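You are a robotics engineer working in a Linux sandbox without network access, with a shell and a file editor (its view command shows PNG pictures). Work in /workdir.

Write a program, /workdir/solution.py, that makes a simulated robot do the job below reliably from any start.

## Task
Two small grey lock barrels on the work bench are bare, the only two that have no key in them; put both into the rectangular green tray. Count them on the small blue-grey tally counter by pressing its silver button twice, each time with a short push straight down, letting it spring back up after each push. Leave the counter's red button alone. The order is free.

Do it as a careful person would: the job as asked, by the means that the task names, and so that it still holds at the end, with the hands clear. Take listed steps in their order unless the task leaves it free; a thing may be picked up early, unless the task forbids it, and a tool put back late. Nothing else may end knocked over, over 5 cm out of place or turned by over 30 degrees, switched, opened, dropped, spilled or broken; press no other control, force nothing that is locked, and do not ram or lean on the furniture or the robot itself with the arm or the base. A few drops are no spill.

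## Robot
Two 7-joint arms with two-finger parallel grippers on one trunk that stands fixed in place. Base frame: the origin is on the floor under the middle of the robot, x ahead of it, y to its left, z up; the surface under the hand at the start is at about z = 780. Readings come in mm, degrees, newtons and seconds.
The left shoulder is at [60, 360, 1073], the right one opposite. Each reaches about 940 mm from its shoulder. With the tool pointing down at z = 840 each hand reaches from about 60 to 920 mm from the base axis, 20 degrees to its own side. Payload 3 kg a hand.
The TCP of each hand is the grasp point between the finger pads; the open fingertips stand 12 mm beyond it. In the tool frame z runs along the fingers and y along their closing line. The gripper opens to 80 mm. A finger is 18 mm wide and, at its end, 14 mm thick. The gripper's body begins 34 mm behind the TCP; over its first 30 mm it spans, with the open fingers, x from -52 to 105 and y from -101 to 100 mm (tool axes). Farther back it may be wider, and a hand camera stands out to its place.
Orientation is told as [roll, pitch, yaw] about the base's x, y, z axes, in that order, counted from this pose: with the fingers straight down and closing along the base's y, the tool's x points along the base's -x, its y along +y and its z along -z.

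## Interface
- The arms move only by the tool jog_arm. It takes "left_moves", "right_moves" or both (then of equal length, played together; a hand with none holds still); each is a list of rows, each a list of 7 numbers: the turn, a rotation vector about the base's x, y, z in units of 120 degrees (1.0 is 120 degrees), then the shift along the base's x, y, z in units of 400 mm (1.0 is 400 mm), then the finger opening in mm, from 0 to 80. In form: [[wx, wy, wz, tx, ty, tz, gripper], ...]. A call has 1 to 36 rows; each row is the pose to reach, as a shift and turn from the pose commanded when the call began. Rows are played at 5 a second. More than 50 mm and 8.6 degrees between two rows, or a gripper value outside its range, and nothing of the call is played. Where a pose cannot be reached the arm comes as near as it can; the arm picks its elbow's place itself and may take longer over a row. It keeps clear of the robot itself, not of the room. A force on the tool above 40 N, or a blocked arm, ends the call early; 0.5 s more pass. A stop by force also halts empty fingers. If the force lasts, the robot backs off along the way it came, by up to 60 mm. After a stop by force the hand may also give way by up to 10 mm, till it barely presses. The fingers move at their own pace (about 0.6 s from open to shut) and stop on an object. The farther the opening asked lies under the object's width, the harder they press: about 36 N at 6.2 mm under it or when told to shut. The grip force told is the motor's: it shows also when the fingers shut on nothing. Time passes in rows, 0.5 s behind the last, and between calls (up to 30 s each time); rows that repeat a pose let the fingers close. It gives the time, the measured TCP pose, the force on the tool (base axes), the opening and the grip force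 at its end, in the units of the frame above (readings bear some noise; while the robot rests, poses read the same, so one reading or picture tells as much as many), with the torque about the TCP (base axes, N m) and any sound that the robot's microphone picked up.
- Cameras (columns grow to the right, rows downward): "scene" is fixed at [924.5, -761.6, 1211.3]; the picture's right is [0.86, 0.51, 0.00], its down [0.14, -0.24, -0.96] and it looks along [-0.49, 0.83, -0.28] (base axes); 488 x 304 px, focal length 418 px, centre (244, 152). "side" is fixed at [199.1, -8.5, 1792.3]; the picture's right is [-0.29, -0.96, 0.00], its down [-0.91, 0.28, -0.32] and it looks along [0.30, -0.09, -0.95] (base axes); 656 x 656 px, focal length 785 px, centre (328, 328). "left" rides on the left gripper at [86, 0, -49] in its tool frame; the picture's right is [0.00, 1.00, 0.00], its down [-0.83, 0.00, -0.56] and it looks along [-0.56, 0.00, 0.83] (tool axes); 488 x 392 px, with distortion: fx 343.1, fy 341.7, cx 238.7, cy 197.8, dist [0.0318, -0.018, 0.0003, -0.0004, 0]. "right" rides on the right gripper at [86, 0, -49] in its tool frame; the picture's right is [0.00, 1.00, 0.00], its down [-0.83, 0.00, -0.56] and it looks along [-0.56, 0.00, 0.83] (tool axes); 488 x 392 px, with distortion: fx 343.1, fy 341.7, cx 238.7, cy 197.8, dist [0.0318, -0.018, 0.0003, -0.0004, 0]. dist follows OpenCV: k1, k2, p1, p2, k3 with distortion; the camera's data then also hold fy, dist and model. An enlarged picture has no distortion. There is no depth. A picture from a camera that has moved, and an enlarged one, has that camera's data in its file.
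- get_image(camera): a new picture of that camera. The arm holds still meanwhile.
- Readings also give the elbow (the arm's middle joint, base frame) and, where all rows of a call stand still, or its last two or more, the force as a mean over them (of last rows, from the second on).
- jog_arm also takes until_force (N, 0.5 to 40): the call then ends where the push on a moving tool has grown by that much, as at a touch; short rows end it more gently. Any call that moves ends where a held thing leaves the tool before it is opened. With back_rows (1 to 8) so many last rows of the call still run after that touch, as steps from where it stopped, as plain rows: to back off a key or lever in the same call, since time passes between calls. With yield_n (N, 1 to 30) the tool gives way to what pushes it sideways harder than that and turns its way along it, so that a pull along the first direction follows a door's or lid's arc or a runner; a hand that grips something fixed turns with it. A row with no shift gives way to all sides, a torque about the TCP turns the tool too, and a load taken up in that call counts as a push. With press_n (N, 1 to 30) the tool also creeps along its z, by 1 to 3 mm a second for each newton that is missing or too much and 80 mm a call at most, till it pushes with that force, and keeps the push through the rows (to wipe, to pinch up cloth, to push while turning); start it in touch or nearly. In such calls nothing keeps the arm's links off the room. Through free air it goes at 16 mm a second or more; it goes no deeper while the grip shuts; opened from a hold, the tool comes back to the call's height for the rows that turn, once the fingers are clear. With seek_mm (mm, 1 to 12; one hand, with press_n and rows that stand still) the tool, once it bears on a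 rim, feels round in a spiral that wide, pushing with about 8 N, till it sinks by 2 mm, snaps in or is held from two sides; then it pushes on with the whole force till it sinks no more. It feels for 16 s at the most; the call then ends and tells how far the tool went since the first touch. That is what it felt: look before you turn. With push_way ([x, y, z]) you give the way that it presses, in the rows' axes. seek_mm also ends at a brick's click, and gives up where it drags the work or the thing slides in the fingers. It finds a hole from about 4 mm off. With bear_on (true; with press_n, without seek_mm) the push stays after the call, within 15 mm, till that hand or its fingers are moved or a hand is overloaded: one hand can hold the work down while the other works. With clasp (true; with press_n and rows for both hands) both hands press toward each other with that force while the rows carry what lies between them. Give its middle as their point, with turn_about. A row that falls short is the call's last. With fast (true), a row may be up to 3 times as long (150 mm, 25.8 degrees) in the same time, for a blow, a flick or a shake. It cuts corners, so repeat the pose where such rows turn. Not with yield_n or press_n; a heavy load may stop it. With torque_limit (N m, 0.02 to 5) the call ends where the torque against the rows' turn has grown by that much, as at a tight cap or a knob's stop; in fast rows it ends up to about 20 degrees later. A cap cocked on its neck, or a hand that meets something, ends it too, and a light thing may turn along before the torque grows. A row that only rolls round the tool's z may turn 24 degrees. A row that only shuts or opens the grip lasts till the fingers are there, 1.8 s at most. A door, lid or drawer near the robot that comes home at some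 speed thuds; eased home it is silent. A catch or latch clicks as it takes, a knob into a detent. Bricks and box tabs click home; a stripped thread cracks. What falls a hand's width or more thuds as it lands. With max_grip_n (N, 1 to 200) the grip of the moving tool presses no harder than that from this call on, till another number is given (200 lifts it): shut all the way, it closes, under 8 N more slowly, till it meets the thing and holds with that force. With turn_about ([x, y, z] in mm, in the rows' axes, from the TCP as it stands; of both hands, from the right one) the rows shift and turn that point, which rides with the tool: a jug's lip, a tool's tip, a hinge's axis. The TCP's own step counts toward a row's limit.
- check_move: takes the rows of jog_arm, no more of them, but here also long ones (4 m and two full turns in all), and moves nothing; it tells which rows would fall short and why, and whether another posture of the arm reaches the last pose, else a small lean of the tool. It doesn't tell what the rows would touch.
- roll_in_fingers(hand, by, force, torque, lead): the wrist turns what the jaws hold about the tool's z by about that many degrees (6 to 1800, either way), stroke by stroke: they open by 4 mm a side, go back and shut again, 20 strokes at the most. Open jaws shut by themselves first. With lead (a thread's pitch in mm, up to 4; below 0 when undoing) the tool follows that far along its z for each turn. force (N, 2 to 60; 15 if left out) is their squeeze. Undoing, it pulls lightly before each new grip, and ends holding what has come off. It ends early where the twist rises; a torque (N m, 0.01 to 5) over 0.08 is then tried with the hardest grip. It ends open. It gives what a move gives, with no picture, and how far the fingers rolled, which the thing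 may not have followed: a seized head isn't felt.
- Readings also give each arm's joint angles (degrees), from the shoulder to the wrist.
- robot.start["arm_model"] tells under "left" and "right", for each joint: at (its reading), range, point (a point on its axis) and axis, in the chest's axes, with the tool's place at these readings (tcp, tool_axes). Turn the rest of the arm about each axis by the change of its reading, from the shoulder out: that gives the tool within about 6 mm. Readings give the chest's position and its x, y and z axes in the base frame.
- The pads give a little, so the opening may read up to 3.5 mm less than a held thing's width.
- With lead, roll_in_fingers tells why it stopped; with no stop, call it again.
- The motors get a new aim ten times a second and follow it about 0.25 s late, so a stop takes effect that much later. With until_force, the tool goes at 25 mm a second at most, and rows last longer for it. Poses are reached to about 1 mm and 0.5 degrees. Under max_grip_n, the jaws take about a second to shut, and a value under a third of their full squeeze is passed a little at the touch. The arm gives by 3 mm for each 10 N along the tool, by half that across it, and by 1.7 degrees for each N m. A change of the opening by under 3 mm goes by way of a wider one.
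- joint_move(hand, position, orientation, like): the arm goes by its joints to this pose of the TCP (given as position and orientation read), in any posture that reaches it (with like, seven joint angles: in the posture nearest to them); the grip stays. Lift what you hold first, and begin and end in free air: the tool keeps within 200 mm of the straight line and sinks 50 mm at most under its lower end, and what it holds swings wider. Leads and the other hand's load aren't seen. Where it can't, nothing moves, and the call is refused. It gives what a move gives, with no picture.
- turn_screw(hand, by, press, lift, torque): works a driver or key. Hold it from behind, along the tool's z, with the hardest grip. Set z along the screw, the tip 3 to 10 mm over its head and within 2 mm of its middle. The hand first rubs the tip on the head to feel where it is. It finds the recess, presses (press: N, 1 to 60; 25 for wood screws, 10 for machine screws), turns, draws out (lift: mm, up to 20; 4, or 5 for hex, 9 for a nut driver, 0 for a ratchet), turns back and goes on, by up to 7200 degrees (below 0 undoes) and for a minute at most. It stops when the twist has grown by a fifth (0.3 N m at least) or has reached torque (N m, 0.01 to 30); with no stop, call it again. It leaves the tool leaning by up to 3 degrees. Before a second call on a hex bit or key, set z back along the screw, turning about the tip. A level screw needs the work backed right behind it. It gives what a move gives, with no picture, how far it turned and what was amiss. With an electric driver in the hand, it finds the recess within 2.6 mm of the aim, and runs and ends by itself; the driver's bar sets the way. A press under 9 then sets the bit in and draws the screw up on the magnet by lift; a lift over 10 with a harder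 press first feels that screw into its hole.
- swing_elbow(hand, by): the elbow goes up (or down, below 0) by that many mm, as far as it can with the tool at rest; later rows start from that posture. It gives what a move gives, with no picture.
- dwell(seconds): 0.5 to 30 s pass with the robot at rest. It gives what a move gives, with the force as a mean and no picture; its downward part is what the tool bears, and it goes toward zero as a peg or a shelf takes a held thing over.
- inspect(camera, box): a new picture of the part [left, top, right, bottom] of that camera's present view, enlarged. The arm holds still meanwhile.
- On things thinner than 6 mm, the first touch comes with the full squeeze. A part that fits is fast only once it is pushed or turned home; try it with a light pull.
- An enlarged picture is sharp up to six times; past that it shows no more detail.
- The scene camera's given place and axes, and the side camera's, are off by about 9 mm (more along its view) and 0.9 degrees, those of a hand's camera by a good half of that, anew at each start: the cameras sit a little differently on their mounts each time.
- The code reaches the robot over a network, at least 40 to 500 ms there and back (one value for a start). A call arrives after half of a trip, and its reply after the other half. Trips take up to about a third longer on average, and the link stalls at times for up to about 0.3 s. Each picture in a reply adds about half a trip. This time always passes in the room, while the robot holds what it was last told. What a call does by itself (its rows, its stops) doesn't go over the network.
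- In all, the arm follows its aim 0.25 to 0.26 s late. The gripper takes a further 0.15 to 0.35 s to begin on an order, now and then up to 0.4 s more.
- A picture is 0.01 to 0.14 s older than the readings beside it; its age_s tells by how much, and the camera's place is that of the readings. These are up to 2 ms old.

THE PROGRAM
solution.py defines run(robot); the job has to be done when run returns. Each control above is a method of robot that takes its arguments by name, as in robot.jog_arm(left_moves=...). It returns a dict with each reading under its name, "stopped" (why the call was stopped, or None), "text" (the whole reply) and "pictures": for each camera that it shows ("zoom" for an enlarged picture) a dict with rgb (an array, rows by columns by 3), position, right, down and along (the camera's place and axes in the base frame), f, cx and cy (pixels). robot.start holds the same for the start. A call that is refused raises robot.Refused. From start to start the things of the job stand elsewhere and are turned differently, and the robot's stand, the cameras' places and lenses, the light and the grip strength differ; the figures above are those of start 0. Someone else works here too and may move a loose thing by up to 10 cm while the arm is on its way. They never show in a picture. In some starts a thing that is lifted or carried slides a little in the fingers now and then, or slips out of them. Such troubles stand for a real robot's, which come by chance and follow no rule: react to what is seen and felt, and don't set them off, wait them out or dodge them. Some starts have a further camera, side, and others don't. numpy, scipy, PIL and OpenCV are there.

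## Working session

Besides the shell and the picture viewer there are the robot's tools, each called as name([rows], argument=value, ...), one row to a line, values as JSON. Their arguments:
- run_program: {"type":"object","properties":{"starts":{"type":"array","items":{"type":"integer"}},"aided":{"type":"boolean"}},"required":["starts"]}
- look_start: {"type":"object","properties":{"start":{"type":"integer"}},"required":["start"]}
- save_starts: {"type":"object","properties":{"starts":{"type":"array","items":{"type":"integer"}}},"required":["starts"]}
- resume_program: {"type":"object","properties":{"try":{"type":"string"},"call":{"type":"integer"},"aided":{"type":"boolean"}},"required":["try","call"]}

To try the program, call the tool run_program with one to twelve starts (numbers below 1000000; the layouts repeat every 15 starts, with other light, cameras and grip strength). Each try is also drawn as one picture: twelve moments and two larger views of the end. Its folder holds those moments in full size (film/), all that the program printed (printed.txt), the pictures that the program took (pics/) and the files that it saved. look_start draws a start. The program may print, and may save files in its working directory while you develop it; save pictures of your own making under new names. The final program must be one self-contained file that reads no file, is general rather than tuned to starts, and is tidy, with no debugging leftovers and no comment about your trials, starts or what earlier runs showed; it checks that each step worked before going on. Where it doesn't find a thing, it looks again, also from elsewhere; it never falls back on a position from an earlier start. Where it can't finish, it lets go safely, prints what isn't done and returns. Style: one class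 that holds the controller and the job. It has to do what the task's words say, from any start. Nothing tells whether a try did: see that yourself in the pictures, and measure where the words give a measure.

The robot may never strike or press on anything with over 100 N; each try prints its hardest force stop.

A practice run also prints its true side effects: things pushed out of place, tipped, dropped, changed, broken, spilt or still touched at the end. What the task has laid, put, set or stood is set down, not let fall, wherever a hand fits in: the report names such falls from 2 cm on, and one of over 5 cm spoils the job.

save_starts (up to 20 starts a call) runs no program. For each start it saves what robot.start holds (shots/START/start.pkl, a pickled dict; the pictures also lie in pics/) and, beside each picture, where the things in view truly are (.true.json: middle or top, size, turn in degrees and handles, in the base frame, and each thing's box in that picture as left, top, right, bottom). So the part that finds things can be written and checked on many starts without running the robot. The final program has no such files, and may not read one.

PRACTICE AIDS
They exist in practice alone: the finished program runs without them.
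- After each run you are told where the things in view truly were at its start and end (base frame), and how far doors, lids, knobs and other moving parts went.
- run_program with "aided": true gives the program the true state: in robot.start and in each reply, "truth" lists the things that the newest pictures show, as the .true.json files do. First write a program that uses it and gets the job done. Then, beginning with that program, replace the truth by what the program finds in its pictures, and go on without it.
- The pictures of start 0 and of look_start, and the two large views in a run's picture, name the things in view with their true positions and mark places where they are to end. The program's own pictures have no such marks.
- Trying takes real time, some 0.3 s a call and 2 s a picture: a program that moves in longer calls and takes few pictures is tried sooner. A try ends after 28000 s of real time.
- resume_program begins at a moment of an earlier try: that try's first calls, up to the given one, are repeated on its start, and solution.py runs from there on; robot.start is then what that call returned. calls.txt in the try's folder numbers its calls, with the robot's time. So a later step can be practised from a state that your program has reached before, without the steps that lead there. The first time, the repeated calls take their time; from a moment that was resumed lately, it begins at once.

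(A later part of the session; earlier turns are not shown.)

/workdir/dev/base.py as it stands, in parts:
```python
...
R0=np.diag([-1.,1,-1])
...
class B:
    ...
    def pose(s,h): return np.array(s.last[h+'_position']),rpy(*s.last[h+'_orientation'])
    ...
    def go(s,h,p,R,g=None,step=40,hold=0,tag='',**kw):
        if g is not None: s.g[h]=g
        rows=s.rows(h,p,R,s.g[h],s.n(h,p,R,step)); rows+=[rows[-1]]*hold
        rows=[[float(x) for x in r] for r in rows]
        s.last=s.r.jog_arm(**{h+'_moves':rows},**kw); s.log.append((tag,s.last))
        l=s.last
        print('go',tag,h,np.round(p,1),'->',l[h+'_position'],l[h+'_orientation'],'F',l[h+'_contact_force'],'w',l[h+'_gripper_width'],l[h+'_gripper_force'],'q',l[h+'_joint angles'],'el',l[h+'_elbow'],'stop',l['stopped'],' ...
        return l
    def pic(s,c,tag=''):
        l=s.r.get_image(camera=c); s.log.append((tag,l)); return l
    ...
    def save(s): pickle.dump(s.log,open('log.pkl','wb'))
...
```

run_program(starts=[2], aided=true)

```text
start 2: the program ran to its end; ended at 34 s after 33 calls; force stops 0; side effects: none; picture: runs/002_start2/film.png
truly, at the start (base frame, mm): lock barrel middle [784.0, 83.0, 786.0], turned -150.0 degrees; parts tray middle [337.0, -191.0, 797.0], turned -93.0 degrees; lock barrel middle [529.0, -7.0, 786.0], turned 87.0 degrees; count key middle [504.0, -293.0, 830.0], slid to -0.0 (shut 0.0, open 6.0); zero key middle [504.0, -264.0, 830.0], slid to -0.0 (shut 0.0, open 6.0); desk lamp middle [365.0, -551.0, 1008.0], turned 145.0 degrees; lock set middle [645.0, -36.0, 789.0], turned 150.0 degrees; lock set middle [777.0, -72.0, 831.0], turned -107.0 degrees; lock set middle [704.0, -78.0, 799.0], turned 4.0 degrees; lock set middle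 [779.0, -67.0, 818.0], turned 143.0 degrees; lock set middle [768.0, -51.0, 804.0], turned 179.0 degrees; key pair middle [724.0, -94.0, 803.0], turned 29.0 degrees; key pair middle [694.0, -98.0, 809.0], turned 79.0 degrees; lock set middle [597.0, -353.0, 786.0], turned 95.0 degrees; key pair middle [728.0, -48.0, 792.0], turned -164.0 degrees; lock set middle [597.0, -252.0, 786.0], turned -95.0 degrees
truly, at the end (base frame, mm): lock barrel middle [784.0, 83.0, 786.0], turned -150.0 degrees; parts tray middle [337.0, -191.0, 797.0], turned -93.0 degrees; lock barrel middle [529.0, -7.0, 786.0], turned 87.0 degrees; count key middle [504.0, -293.0, 830.0], slid to -0.0 (shut 0.0, open 6.0); zero key middle [504.0, -264.0, 830.0], slid to -0.0 (shut 0.0, open 6.0); lock set middle [597.0, -252.0, 786.0], turned -95.0 degrees; lock set middle [597.0, -353.0, 786.0], turned 95.0 degrees; key pair middle [694.0, -212.0, 793.0], turned -53.0 degrees; lock set middle [700.0, -151.0, 812.0], turned -51.0 degrees; key pair middle [703.0, -245.0, 789.0], turned -29.0 degrees; lock set middle [703.0, -187.0, 804.0], turned -3.0 degrees; lock set middle [719.0, -250.0, 802.0], turned 28.0 degrees; key pair middle [708.0, -316.0, 801.0], turned -11.0 degrees; key pair middle [694.0, -98.0, 809.0], turned 79.0 degrees; lock set middle [733.0, -264.0, 796.0], turned 55.0 degrees; lock set middle [687.0, -136.0, 794.0], turned -80.0 degrees
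truly, parts that move: count key slides from 0 (shut) to 6 (open) mm: -0 at the start, -0 to -0 on the way, -0 at the end; zero key slides from 0 (shut) to 6 (open) mm: -0 at the start, -0 to -0 on the way, -0 at the end; spare key turns from -30 (shut) to 150 (open) degrees: -0 at the start, -0 to -0 on the way, -0 at the end
me': 'key pair', 'centre': [724.0, -94.0, 803.0], 'size': [65.0, 49.0, 21.0], 'yaw': 29.0, 'tilt': 28, 'foot_top_z': [781.0, 825.0]}, {'name': 'lock set', 'centre': [687.0, -136.0, 794.0], 'size': [71.0, 56.0, 21.0], 'yaw': -80.0, 'tilt': 46, 'foot_top_z': [754.0, 834.0]}, {'name': 'lock set', 'centre': [768.0, -51.0, 804.0], 'size': [72.0, 52.0, 21.0], 'yaw': 179.0, 'tilt': 15, 'foot_top_z': [783.0, 824.0]}, {'name': 'lock set', 'centre': [769.0, -38.0, 789.0], 'size': [96.0, 45.0, 21.0], 'yaw': -88.0, 'tilt': 9, 'foot_top_z': [772.0, 806.0]}, {'name': 'lock set', 'centre': [700.0, -151.0, 812.0], 'size': [70.0, 58.0, 21.0], 'yaw': -51.0, 'tilt': 39, 'foot_top_z': [775.0, 848.0]}, {'name': 'lock set', 'centre': [779.0, -67.0, 818.0], 'size': [70.0, 58.0, 21.0], 'yaw': 143.0, 'tilt': 17, 'foot_top_z': [799.0, 837.0]}, {'name': 'lock set', 'centre': [777.0, -72.0, 831.0], 'size': [68.0, 62.0, 21.0], 'yaw': -107.0, 'tilt': 20, 'foot_top_z': [807.0, 854.0]}], 'pictures': {}}
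go  left [740  80 950] -> [741.0, 80.8, 949.6] [0.1, 0.3, 0.0] F [-0.3, 0.3, 0.2] w 79.7 0.0 q [19.4, 41.1, 4.1, 75.9, -3.0, 63.5, 23.7] el [312.0, 266.9, 1255.1] stop None t 18.5 []
go  left [760  83 900] -> [760.0, 82.5, 900.6] [-0.3, -0.4, 30.0] F [0.2, -0.9, -0.5] w 79.7 0.1 q [22.6, 47.6, -1.3, 72.2, 0.9, 59.8, 51.2] el [328.9, 251.0, 1223.6] stop None t 20.0 []
go  left [ 700   83 1000] -> [699.1, 83.3, 1000.2] [0.2, 0.2, 0.0] F [-0.1, -0.4, 0.5] w 79.7 0.0 q [20.1, 30.0, 4.2, 86.6, -2.5, 63.7, 24.8] el [272.7, 276.3, 1306.9] stop None t 21.6 []
go  left [ 450  350 1100] -> [451.6, 348.7, 1098.3] [0.0, -0.3, 0.0] F [0.2, -0.1, 0.0] w 79.7 0.1 q [7.7, -29.1, -5.4, 143.5, -2.9, 65.2, 4.2] el [-22.9, 378.2, 1389.0] stop None t 25.0 []
go  right [ 450 -120 1350] -> [449.9, -120.2, 1349.1] [0.0, 0.0, 0.0] F [-0.5, 0.4, 0.6] w 80.0 0.0 q [5.7, -14.1, 21.0, 91.5, 5.1, 101.6, 27.1] el [52.9, -333.1, 1397.2] stop None t 27.9 []
go  right [ 450 -120 1000] -> [450.1, -119.6, 1001.0] [0.0, 0.0, 0.0] F [0.5, -0.4, -0.2] w 80.0 0.1 q [7.3, -10.9, 24.1, 141.0, 5.8, 49.1, 27.2] el [68.0, -325.3, 1398.8] stop None t 31.0 []
go  right [ 480 -150  920] -> [481.2, -149.9, 920.3] [0.1, 0.0, 0.2] F [0.5, 0.4, -0.1] w 0.1 25.0 q [4.3, 1.1, 22.2, 142.6, -0.6, 36.3, 26.8] el [138.3, -325.2, 1385.5] stop None t 32.4 []
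go  right [ 504 -230  900] -> [502.5, -230.3, 900.0] [0.1, 0.0, -0.2] F [0.5, 0.6, -1.0] w 0.1 25.6 q [-0.8, 2.5, 16.9, 144.9, -1.2, 32.7, 17.4] el [153.0, -337.8, 1383.6] stop None t 33.6 []
```

```bash
cd /workdir; ls runs/002_start2 runs/002_start2/pics runs/002_start2/film; cut -c1-420 runs/002_start2/printed.txt; cat runs/002_start2/calls.txt | cut -c1-200
```

```text
runs/002_start2:
calls.txt
film
film.png
log.pkl
pics
printed.txt
solution.py

runs/002_start2/film:
00_0s.png
01_5s.png
02_5s.png
03_11s.png
04_17s.png
05_22s.png
06_22s.png
07_28s.png
08_34s.png
09_34s.png
10_34s.png
11_34s.png

runs/002_start2/pics:
000_left.json
000_left.png
000_right.json
000_right.png
000_scene.json
000_scene.png
000_side.json
000_side.png
004_left.json
004_left.png
007_left.json
007_left.png
009_left.json
009_left.png
010_zoom.json
010_zoom.png
013_left.json
013_left.png
014_zoom.json
014_zoom.png
018_zoom.json
018_zoom.png
024_left.json
024_left.png
026_left.json
026_left.png
033_right.json
033_right.png
037_right.json
037_right.png
038_side.json
038_side.png
039_scene.json
039_scene.png
<class 'list'>
go  right [ 356.5 -329.1 1350. ] -> [356.1, -329.3, 1350.4] [0.0, -0.1, 0.0] F [0.3, 0.6, 0.3] w 80.0 0.1 q [0.0, -39.4, 3.2, 112.9, 2.1, 106.3, 3.1] el [-77.5, -354.4, 1367.8] stop None t 2.0 []
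time_s: 2.0
left_position: [628.9, 45.0, 1172.8]
left_orientation: [0.0, 0.0, 0.0]
left_contact_force: [-0.1, -0.8, 0.5]
left_ft_torque: [0.05, -0.03, 0.01]
left_gripper_width: 79.9
left_gripper_force: 0.1
left_joint angles: [26.6, 16.9, 2.8, 81.1, -0.8, 82.0, 29.5]
left_elbow: [211.5, 279.4, 1350.6]
right_position: [356.1, -329.3, 1350.4]
right_orientation: [0.0, -0.1, 0.0]
right_contact_force: [0.3, 0.6, 0.3]
right_ft_torque: [0.0, -0.02, -0.02]
right_gripper_width: 80.0
right_gripper_force: 0.1
right_joint angles: [0.0, -39.4, 3.2, 112.9, 2.1, 106.3, 3.1]
right_elbow: [-77.5, -354.4, 1367.8]
right joints allow a turn about the tool's z of: [240.0, -330.0]
chest position: [0.2, -0.1, 1072.9]
chest axes: [[1.0, 0.0, -0.0001], [0.0, 1.0, 0.0], [0.0001, 0.0, 1.0]]
dict_keys(['stopped', 'text', 'time_s', 'left_position', 'left_orientation', 'left_contact_force', 'left_ft_torque', 'left_gripper_width', 'left_gripper_force', 'left_joint angles', 'left_elbow', 'right_position', 'right_orientation', 'right_contact_force', 'right_ft_torque', 'right_gripper_width', 'right_gripper_force', 'right_joint angles', 'right_elbow', "right joints allow a turn about the tool's z of", 'chest po
go  right [ 400 -400 1350] -> [400.3, -399.8, 1350.0] [0.1, 0.0, 0.0] F [-0.2, 0.2, 0.4] w 80.0 0.0 q [-1.4, -32.1, -3.3, 108.1, -1.7, 104.0, -4.7] el [-39.2, -361.4, 1382.8] stop None t 3.2 []
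go  left [ 420   50 1100] -> [420.8, 50.4, 1099.5] [0.0, -0.2, 0.0] F [1.4, 0.1, 0.1] w 79.9 0.0 q [31.4, -13.9, 8.8, 129.6, 2.2, 64.0, 38.9] el [58.0, 348.5, 1398.8] stop None t 5.0 []
taken dict_keys(['stopped', 'text', 'taken', 'truth', 'pictures'])
go  left [529  -7 900] -> [528.9, -7.3, 900.0] [0.0, 0.1, 0.0] F [0.1, -0.6, -0.5] w 79.9 0.1 q [30.3, 21.2, 8.0, 117.2, -4.3, 42.0, 40.9] el [217.6, 250.8, 1339.0] stop None t 7.0 []
go  left [529  -7 850] -> [528.4, -7.2, 850.4] [0.0, 0.1, 0.0] F [1.1, -0.7, -0.2] w 30.1 0.0 q [30.8, 26.6, 7.3, 117.4, -5.5, 36.3, 41.8] el [235.9, 237.9, 1318.5] stop None t 8.7 []
3.00 times; it has an f, cx and cy of its own {'position': array([442.2,  -6.8, 900.2]), 'right': array([1.8e-03, 1.0e+00, 6.0e-04]), 'down': array([ 0.828 , -0.0018,  0.5607]), 'along': array([ 5.607e-01, -5.000e-04, -8.280e-01]), 'f': 1030.6, 'cx': 240.0, 'cy': 234.2, 'age_s': 0.02, 'rgb': (392, 488, 3)}
go  left [529  60 850] -> [529.2, 59.7, 850.3] [0.1, 0.1, 0.0] F [0.3, -0.5, 0.5] w 0.1 25.6 q [25.9, 21.8, 6.5, 125.7, -4.4, 32.8, 35.7] el [227.0, 267.2, 1335.5] stop None t 10.5 []
go  left [529  60 805] -> [529.0, 60.1, 804.5] [-0.2, -0.2, 0.1] F [0.0, 0.0, 0.5] w 0.1 25.5 q [26.5, 27.7, 5.7, 125.3, -5.6, 27.1, 36.5] el [252.3, 254.2, 1313.8] stop None t 11.7 []
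go  left [529  60 780] -> [529.0, 60.2, 792.5] [-0.2, -0.1, 0.0] F [-0.5, 0.2, 0.2] w 0.1 25.0 q [26.7, 29.3, 5.3, 124.9, -5.9, 25.8, 36.7] el [258.9, 249.7, 1307.7] stop stopped in row 5 (left hand): the force on the tool changed by as much as was asked; the commanded pose now lies on the row's line, as far along as the tool got t 13.2 []
go  left [529  60 800] -> [529.2, 59.9, 799.8] [0.1, 0.2, 0.0] F [-0.3, 0.2, 0.2] w 30.2 0.0 q [26.6, 28.4, 5.5, 124.7, -5.7, 27.4, 36.6] el [255.2, 255.8, 1311.0] stop None t 14.6 []
go  left [529  60 950] -> [528.3, 59.9, 949.5] [0.1, 0.1, 0.0] F [0.6, 0.9, 0.2] w 79.7 0.1 q [25.0, 10.5, 7.7, 124.4, -2.0, 45.3, 34.1] el [180.4, 289.1, 1369.1] stop None t 16.6 []
{'stopped': None, 'text': 'left hand would fall short: row 2 (row 2: the arm is stretched; short by 119.0 mm and 0.0 degrees; no clear posture reaches the last pose from here)', 'left hand would fall short': 'row 2 (row 2: the arm is stretched; short by 119.0 mm and 0.0 degrees; no clear posture reaches the last pose from here)', 'truth': [{'name': 'lock barrel', 'centre': [784.0, 83.0, 786.0], 'size': [14.0, 14.0, 3
{'stopped': None, 'text': 'every row is in reach', 'every row is in reach': '', 'truth': [{'name': 'lock barrel', 'centre': [784.0, 83.0, 786.0], 'size': [14.0, 14.0, 33.0], 'yaw': -150.0, 'tilt': 88, 'foot_top_z': [779.0, 794.0]}, {'name': 'parts tray', 'centre': [337.0, -191.0, 797.0], 'size': [140.0, 100.0, 35.0], 'yaw': -93.0, 'tilt': 0, 'foot_top_z': [780.0, 815.0]}, {'name': 'lock barrel', 'centre': [529.0, -7.
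go  left [740  80 950] -> [741.0, 80.8, 949.6] [0.1, 0.3, 0.0] F [-0.3, 0.3, 0.2] w 79.7 0.0 q [19.4, 41.1, 4.1, 75.9, -3.0, 63.5, 23.7] el [312.0, 266.9, 1255.1] stop None t 18.5 []
go  left [760  83 900] -> [760.0, 82.5, 900.6] [-0.3, -0.4, 30.0] F [0.2, -0.9, -0.5] w 79.7 0.1 q [22.6, 47.6, -1.3, 72.2, 0.9, 59.8, 51.2] el [328.9, 251.0, 1223.6] stop None t 20.0 []
go  left [ 700   83 1000] -> [699.1, 83.3, 1000.2] [0.2, 0.2, 0.0] F [-0.1, -0.4, 0.5] w 79.7 0.0 q [20.1, 30.0, 4.2, 86.6, -2.5, 63.7, 24.8] el [272.7, 276.3, 1306.9] stop None t 21.6 []
go  left [ 450  350 1100] -> [451.6, 348.7, 1098.3] [0.0, -0.3, 0.0] F [0.2, -0.1, 0.0] w 79.7 0.1 q [7.7, -29.1, -5.4, 143.5, -2.9, 65.2, 4.2] el [-22.9, 378.2, 1389.0] stop None t 25.0 []
go  right [ 450 -120 1350] -> [449.9, -120.2, 1349.1] [0.0, 0.0, 0.0] F [-0.5, 0.4, 0.6] w 80.0 0.0 q [5.7, -14.1, 21.0, 91.5, 5.1, 101.6, 27.1] el [52.9, -333.1, 1397.2] stop None t 27.9 []
go  right [ 450 -120 1000] -> [450.1, -119.6, 1001.0] [0.0, 0.0, 0.0] F [0.5, -0.4, -0.2] w 80.0 0.1 q [7.3, -10.9, 24.1, 141.0, 5.8, 49.1, 27.2] el [68.0, -325.3, 1398.8] stop None t 31.0 []
go  right [ 480 -150  920] -> [481.2, -149.9, 920.3] [0.1, 0.0, 0.2] F [0.5, 0.4, -0.1] w 0.1 25.0 q [4.3, 1.1, 22.2, 142.6, -0.6, 36.3, 26.8] el [138.3, -325.2, 1385.5] stop None t 32.4 []
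go  right [ 504 -230  900] -> [502.5, -230.3, 900.0] [0.1, 0.0, -0.2] F [0.5, 0.6, -1.0] w 0.1 25.6 q [-0.8, 2.5, 16.9, 144.9, -1.2, 32.7, 17.4] el [153.0, -337.8, 1383.6] stop None t 33.6 []
1 2.0 s jog_arm
2 3.2 s jog_arm
3 5.0 s jog_arm
4 5.0 s get_image
5 7.0 s jog_arm
6 7.1 s get_image
7 8.7 s jog_arm
8 8.8 s get_image
9 8.9 s inspect
10 10.5 s jog_arm
11 10.6 s get_image
12 10.7 s inspect
13 11.7 s jog_arm
14 13.2 s jog_arm
15 14.6 s jog_arm
16 14.7 s inspect
17 16.6 s jog_arm
18 16.7 s check_move
19 16.8 s check_move
20 18.5 s jog_arm
21 18.6 s get_image
22 20.0 s jog_arm
23 20.1 s get_image
24 21.6 s jog_arm
25 25.0 s jog_arm
26 27.9 s jog_arm
27 31.0 s jog_arm
28 31.1 s get_image
29 32.4 s jog_arm
30 33.6 s jog_arm
31 33.7 s get_image
32 33.8 s get_image
33 33.9 s get_image
```

View /workdir/runs/002_start2/film.png

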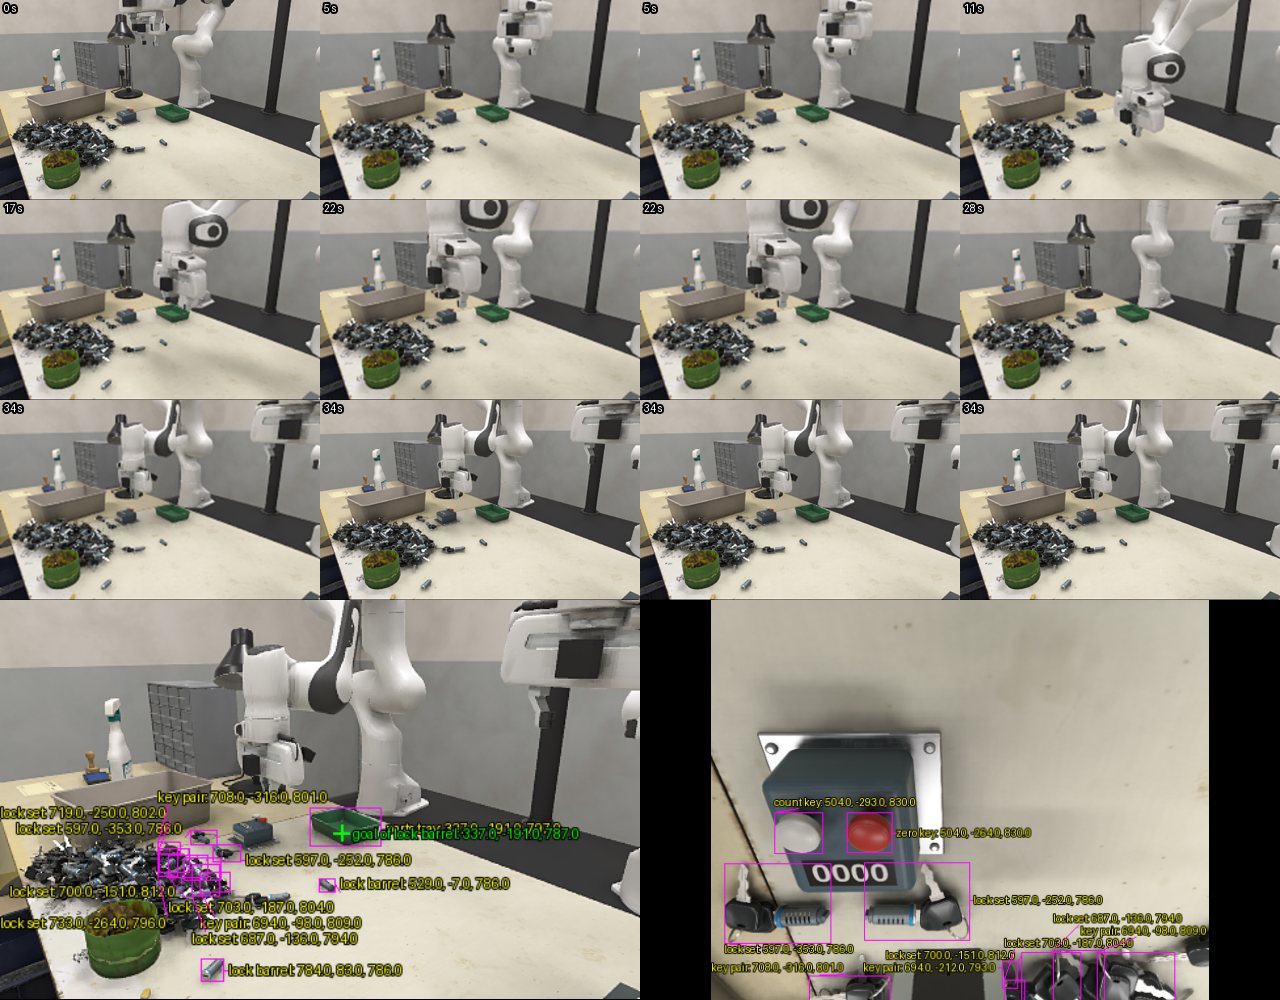

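```bash
cd /workdir; cat > dev/mm.py <<'E'
import sys,cv2,numpy as np
out=sys.argv[1]; nc=int(sys.argv[2]); fs=sys.argv[3:]
ims=[]
for f in fs:
    im=cv2.imread(f); h,w=im.shape[:2]; s=min(488/w,392/h); im=cv2.resize(im,None,fx=s,fy=s,interpolation=cv2.INTER_AREA) if s!=1 else im
    c=np.zeros((392,488,3),np.uint8); c[:im.shape[0],:im.shape[1]]=im[:392,:488]
    cv2.putText(c,'/'.join(f.split('/')[-3:]).replace('pics/','')[:-4],(4,14),0,0.45,(0,255,255),1); ims.append(c)
while len(ims)%nc: ims.append(ims[0]*0)
cv2.imwrite(out,np.vstack([np.hstack(ims[i:i+nc]) for i in range(0,len(ims),nc)]))
E
python3 dev/mm.py dev/a.png 4 $(ls runs/002_start2/pics/*.png | grep -v 000_ | head -12)
```

```text
(no output)
```

View /workdir/dev/a.png

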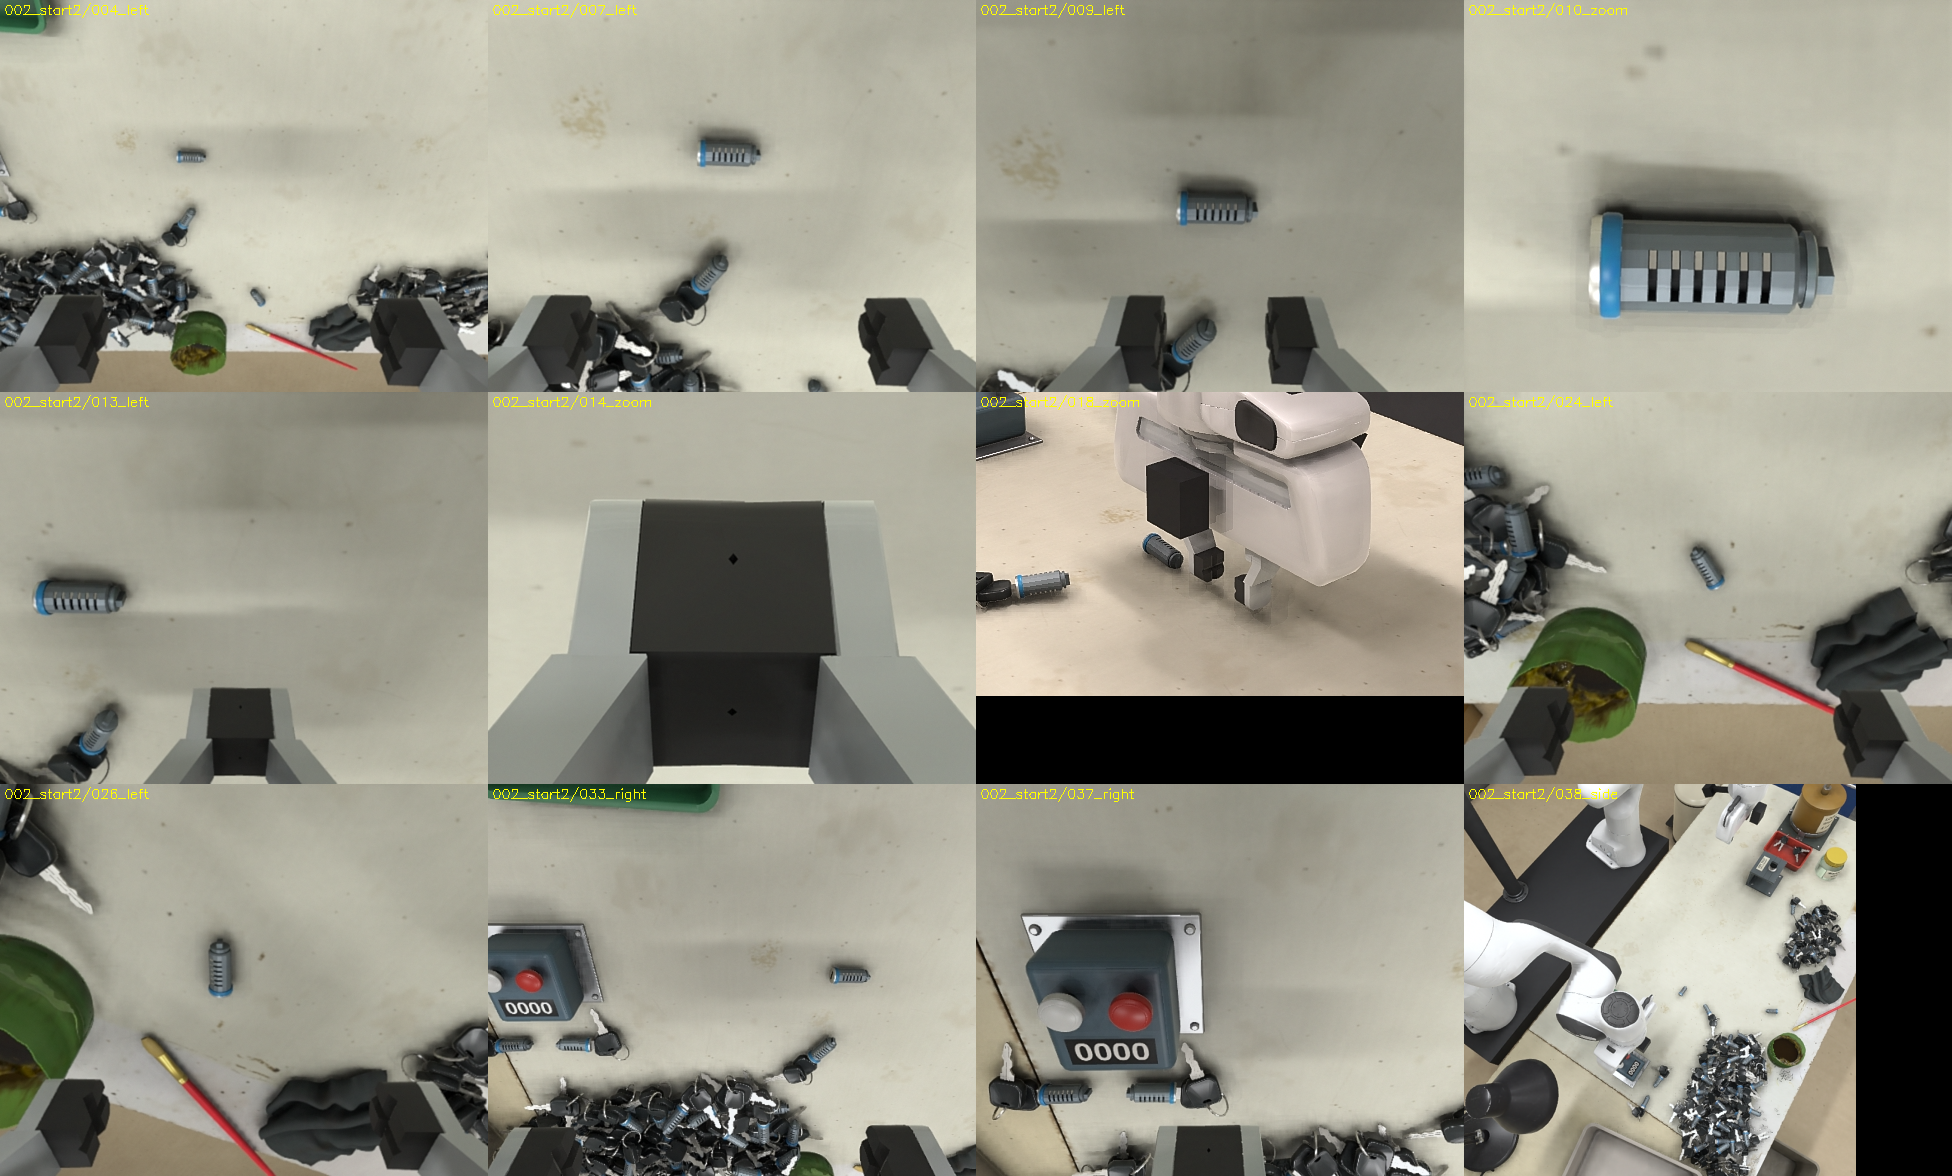

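```bash
cd /workdir; cat > dev/tin.py <<'E'
import pickle,json,cv2,numpy as np
from scipy.optimize import least_squares
def proj(p,P):
    d=P-p['position']; x=d@p['right']; y=d@p['down']; z=d@p['along']
    return np.stack([p['cx']+p['f']*x/z, p['cy']+p['f']*y/z],-1)
obs=[]
for i in range(20):
    d=pickle.load(open(f'shots/{i}/start.pkl','rb'))
    t=json.load(open(f'shots/{i}/pics/000_side.true.json'))['things']
    k=[x for x in t if x['name']=='count key'][0]['centre']; sh=np.array([k[0]-504,k[1]+293,0])
    for c in('scene','side','left'):
        p=d['pictures'][c]; hsv=cv2.cvtColor(p['rgb'],cv2.COLOR_RGB2HSV)
        m=((hsv[...,0]>25)&(hsv[...,0]<58)&(hsv[...,1]>90)&(hsv[...,2]>25)).astype(np.uint8)
        m=cv2.morphologyEx(m,cv2.MORPH_CLOSE,np.ones((7,7))); m=cv2.morphologyEx(m,cv2.MORPH_OPEN,np.ones((3,3)))
        n,l,s,ce=cv2.connectedComponentsWithStats(m)
        if n<2: continue
        j=1+np.argmax(s[1:,4]); x,y,w,h,a=s[j]
        u=proj(p,np.array([840,0,805])+sh)
        if np.hypot(*(u-ce[j]))>25 or x<1 or y<1 or y+h>m.shape[0]-2 or x+w>m.shape[1]-2: continue
        obs.append((p,sh,np.array([x,y,x+w,y+h])))
a=np.linspace(0,6.28,60)
def res(q):
    r=[]
    for p,sh,b in obs:
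        P=np.vstack([np.c_[q[0]+q[2]*np.cos(a),q[1]+q[2]*np.sin(a),0*a+z] for z in(780,q[3])])+sh
        u=proj(p,P); bb=np.r_[u.min(0),u.max(0)]
        r+= [bb[2]-bb[0]-(b[2]-b[0]), bb[3]-bb[1]-(b[3]-b[1]), .2*(bb[0]+bb[2]-b[0]-b[2])/2, .2*(bb[1]+bb[3]-b[1]-b[3])/2]
    return r
print(len(obs),least_squares(res,[840,0,35,830],loss='soft_l1').x)
E
python3 dev/tin.py
```

```text
41 [856.05962921 -11.46709935  37.14255372 847.62401736]
```

```bash
cd /workdir; cat dev/base.py > solution.py; cat >> solution.py <<'E'
def ori(yaw,tilt=0):
    # tilt>0: fingers point away from the camera side
    return Rot.from_euler('z',yaw,degrees=True).as_matrix()@Rot.from_euler('y',-tilt,degrees=True).as_matrix()@R0
def run(robot):
    b=B(robot)
    try:
        T=robot.start['truth']
        bars=sorted([t for t in T if t['name']=='lock barrel'],key=lambda t:t['centre'][0])
        key=np.array([t for t in T if t['name']=='count key'][0]['centre'])
        tray=[t for t in T if t['name']=='parts tray' and t['centre'][1]<300][0]
        D=ori(0)
        p,_=b.pose('right')
        b.go('right',[p[0],p[1],1350],D)
        b.go('right',[400,-400,1350],D)
        for p,y,t in [([380,0,1200],0,-22),([560,0,1150],0,-8),([560,120,1100],-40,0),([600,-50,1100],40,0),([520,50,1080],0,15)]:
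            b.go('left',p,ori(y,t)); b.pic('left','survey')
        for k,t in enumerate(bars):
            c=np.array(t['centre'],float)
            if k==0: R=ori(t['yaw'] if t['yaw']<90 else t['yaw']-180)
            else: R=ori(-60,19)
            b.go('left',c+[0,0,6]-R[:,2]*150,R,g=80); b.pic('left','high')
            b.go('left',c+[0,0,6]-R[:,2]*70,R,g=30 if k==0 else 50); l=b.pic('left','low')
            c2=min([np.array(x['centre'],float) for x in l['truth'] if x['name']=='lock barrel'],key=lambda x:np.linalg.norm(x-c))
            print('barrel',c,c2); c=c2
            b.go('left',c-R[:,2]*6+[0,0,22],R)
            b.go('left',c-R[:,2]*6+[0,0,-8],R,step=5,until_force=4)
            p,_=b.pose('left'); b.pic('left','down')
            b.go('left',p+[0,0,.7],R,g=0,hold=5)
            b.go('left',p+[0,0,55],R,step=20); b.pic('left','held')
            tc=np.array(tray['centre'],float); a=np.radians(tray['yaw']); u=np.array([np.cos(a),np.sin(a),0])
            y=(tray['yaw']+90+90)%180-90
            b.go('left',[tc[0],tc[1],900],ori(y),step=30); l=b.pic('left','overtray')
            tray=[t for t in l['truth'] if t['name']=='parts tray' and t['centre'][1]<300][0]; tc=np.array(tray['centre'],float)
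            s=tc+u*(-30 if k==0 else 18)
            b.go('left',[s[0],s[1],825],ori(y),step=30)
            b.go('left',[s[0],s[1],785],ori(y),step=5,until_force=4)
            p,_=b.pose('left')
            b.go('left',p+[0,0,.5],ori(y),g=b.last['left_gripper_width']+10,hold=4)
            b.go('left',[tc[0],tc[1],930],ori(y)); b.pic('left','placed')
        b.go('left',[450,0,1050],D,g=80)
        b.go('left',[450,350,1150],D)
        b.go('right',[450,-100,1350],D)
        b.go('right',[450,-100,1100],ori(-35,0)); b.pic('right','survey')
        b.go('right',[480,-120,1000],ori(-10,-15)); b.pic('right','survey')
        b.go('right',[490,-170,940],ori(-60,0)); b.pic('right','survey')
        b.go('right',key+[0,30,80],D,g=0); b.pic('right','c1')
        b.go('right',key+[0,-2,60],D,g=0); b.pic('right','c2')
        b.pic('scene'); b.pic('side')
        b.go('right',key+[0,-2,20],D,g=0)
        for z in np.arange(18,7,-1.0):
            l=b.go('right',key+[0,-2,z],D,hold=2)
            print('   ',[x for x in l['text'].split('\n') if not x.startswith(('left','right_','chest','right j','time'))],[t.get('now') for t in l['truth'] if 'key' in t['name'] and 'now' in t])
            if l['right_contact_force'][2]>15: break
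        l=b.go('right',key+[0,-2,60],D); print([x for x in l['text'].split('\n') if not x.startswith(('left','right_','chest','right j','time'))]); b.pic('right','c3')
        b.go('right',key+[0,-2,24],D)
        rows=[[0,0,0,0,0,-k*4/400,0] for k in range(1,7)]+[[0,0,0,0,0,12/400,0]]
        l=robot.jog_arm(right_moves=rows,until_force=9,back_rows=1); b.last=l; print(l['text'])
        l=b.go('right',key+[0,-2,60],D); b.pic('right','c4')
    finally: b.save()
E
```

```text
(no output)
```

run_program(starts=[4], aided=true)

```text
start 4: the program ran to its end; ended at 98 s after 79 calls; force stops 1, the hardest at 40 N; side effects: none; picture: runs/003_start4/film.png
truly, at the start (base frame, mm): lock barrel middle [834.0, 33.0, 786.0], turned -150.0 degrees; parts tray middle [438.0, -240.0, 797.0], turned -33.0 degrees; lock barrel middle [579.0, -57.0, 786.0], turned 87.0 degrees; count key middle [554.0, -343.0, 830.0], slid to -0.0 (shut 0.0, open 6.0); zero key middle [554.0, -314.0, 830.0], slid to -0.0 (shut 0.0, open 6.0); desk lamp middle [415.0, -601.0, 1008.0], turned 145.0 degrees; lock set middle [647.0, -302.0, 786.0], turned -95.0 degrees; lock set middle [647.0, -403.0, 786.0], turned 95.0 degrees; lock set middle [695.0, -86.0, 789.0], turned 150.0 degrees
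truly, at the end (base frame, mm): lock barrel middle [454.0, -250.0, 790.0], turned 54.0 degrees; parts tray middle [439.0, -241.0, 797.0], turned -34.0 degrees; lock barrel middle [411.0, -227.0, 790.0], turned 57.0 degrees; count key middle [554.0, -343.0, 830.0], slid to -0.0 (shut 0.0, open 6.0); zero key middle [554.0, -314.0, 830.0], slid to -0.0 (shut 0.0, open 6.0); lock set middle [647.0, -302.0, 786.0], turned -95.0 degrees; lock set middle [647.0, -403.0, 786.0], turned 95.0 degrees; key pair middle [758.0, -366.0, 801.0], turned -11.0 degrees; key pair middle [753.0, -295.0, 789.0], turned -29.0 degrees; key pair middle [744.0, -262.0, 793.0], turned -53.0 degrees; lock set middle [769.0, -300.0, 802.0], turned 28.0 degrees; lock set middle [783.0, -314.0, 796.0], turned 55.0 degrees; lock set middle [753.0, -237.0, 804.0], turned -3.0 degrees; lock set middle [769.0, -354.0, 790.0], turned 23.0 degrees; key pair middle [780.0, -373.0, 801.0], turned 82.0 degrees; lock set middle [750.0, -201.0, 812.0], turned -51.0 degrees
truly, parts that move: count key slides from 0 (shut) to 6 (open) mm: -0 at the start, -0 to 6 on the way, -0 at the end; zero key slides from 0 (shut) to 6 (open) mm: -0 at the start, -0 to -0 on the way, -0 at the end; test lock turns from 0 (shut) to 90 (open) degrees: 0 at the start, 0 to 0 on the way, 0 at the end
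] el [225.1, -371.4, 1353.5] stop None t 87.2 []
    [] [3.8, -0.0]
go  right [ 554. -345.  841.] -> [554.0, -345.4, 841.4] [0.3, 0.1, 0.1] F [0.9, -1.4, 2.1] w 0.0 30.4 q [-8.8, 15.5, 9.8, 138.5, -5.2, 26.4, 5.2] el [222.4, -370.1, 1358.0] stop None t 88.5 []
    [] [4.9, -0.0]
go  right [ 554. -345.  840.] -> [554.0, -345.1, 840.4] [-0.2, -0.2, 0.0] F [0.5, -1.2, 2.4] w 0.0 30.0 q [-8.3, 15.5, 9.3, 138.6, -6.1, 26.0, 6.1] el [221.6, -368.0, 1353.6] stop None t 89.8 []
    [] [5.8, -0.0]
go  right [ 554. -345.  839.] -> [554.1, -345.1, 840.1] [0.0, 0.3, 0.0] F [-0.6, -1.3, 8.5] w 0.0 30.4 q [-8.5, 15.7, 9.5, 138.3, -5.7, 26.7, 5.8] el [224.7, -374.5, 1355.0] stop None t 91.0 []
    [] [6.0, -0.0]
go  right [ 554. -345.  838.] -> [554.0, -345.1, 840.0] [-0.1, 0.0, -0.1] F [-3.2, -3.1, 11.2] w 0.0 30.4 q [-8.3, 15.7, 9.4, 138.4, -6.0, 26.2, 6.1] el [224.4, -371.3, 1354.2] stop None t 92.3 []
    [] [6.0, -0.0]
go  right [ 554. -345.  890.] -> [553.2, -344.6, 885.8] [-0.1, 0.2, -0.1] F [-0.6, 0.2, 0.7] w 0.0 30.5 q [-9.0, 9.0, 10.6, 138.7, -3.1, 32.7, 4.1] el [188.8, -365.8, 1372.5] stop None t 93.5 []
[]
go  right [ 554. -345.  854.] -> [553.4, -345.8, 854.4] [0.2, -0.2, -0.1] F [-0.3, 0.1, -0.1] w 0.0 29.9 q [-8.8, 13.4, 9.8, 138.9, -4.5, 27.7, 4.8] el [211.1, -368.3, 1360.9] stop None t 94.7 []
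time_s: 96.4
left_position: [450.7, 350.0, 1152.3]
left_orientation: [0.0, 0.1, 0.2]
left_contact_force: [0.3, -0.5, 1.0]
left_ft_torque: [0.0, 0.0, -0.04]
left_gripper_width: 80.0
left_gripper_force: 0.1
left_joint angles: [45.1, -38.2, -34.8, 135.6, -21.1, 78.3, 21.2]
left_elbow: [-6.7, 493.6, 1364.1]
right_position: [554.2, -345.0, 841.1]
right_orientation: [0.1, -0.4, -0.1]
right_contact_force: [-0.6, 0.6, 2.8]
right_ft_torque: [-0.03, 0.02, 0.02]
right_gripper_width: 0.0
right_gripper_force: 0.5
right_joint angles: [-8.3, 15.4, 9.3, 138.8, -5.5, 25.7, 5.8]
right_elbow: [223.3, -368.3, 1357.7]
right joints allow a turn about the tool's z of: [160.0, -250.0]
chest position: [-0.1, 0.3, 1073.0]
chest axes: [[1.0, 0.0, 0.0], [0.0, 1.0, -0.0001], [0.0, 0.0001, 1.0]]
heard: click
stops so far: 1, the hardest at 40 N
stopped in row 6 (right hand): the force on the tool passed its limit at 40 N (the readings are from after the stop); the commanded pose is now the measured one
go  right [ 554. -345.  890.] -> [553.4, -344.6, 888.0] [-0.1, 0.1, -0.1] F [-0.4, -0.7, 0.0] w 0.0 0.1 q [-8.8, 8.7, 10.4, 138.7, -3.0, 32.9, 4.1] el [186.6, -365.5, 1372.2] stop None t 97.5 []
```

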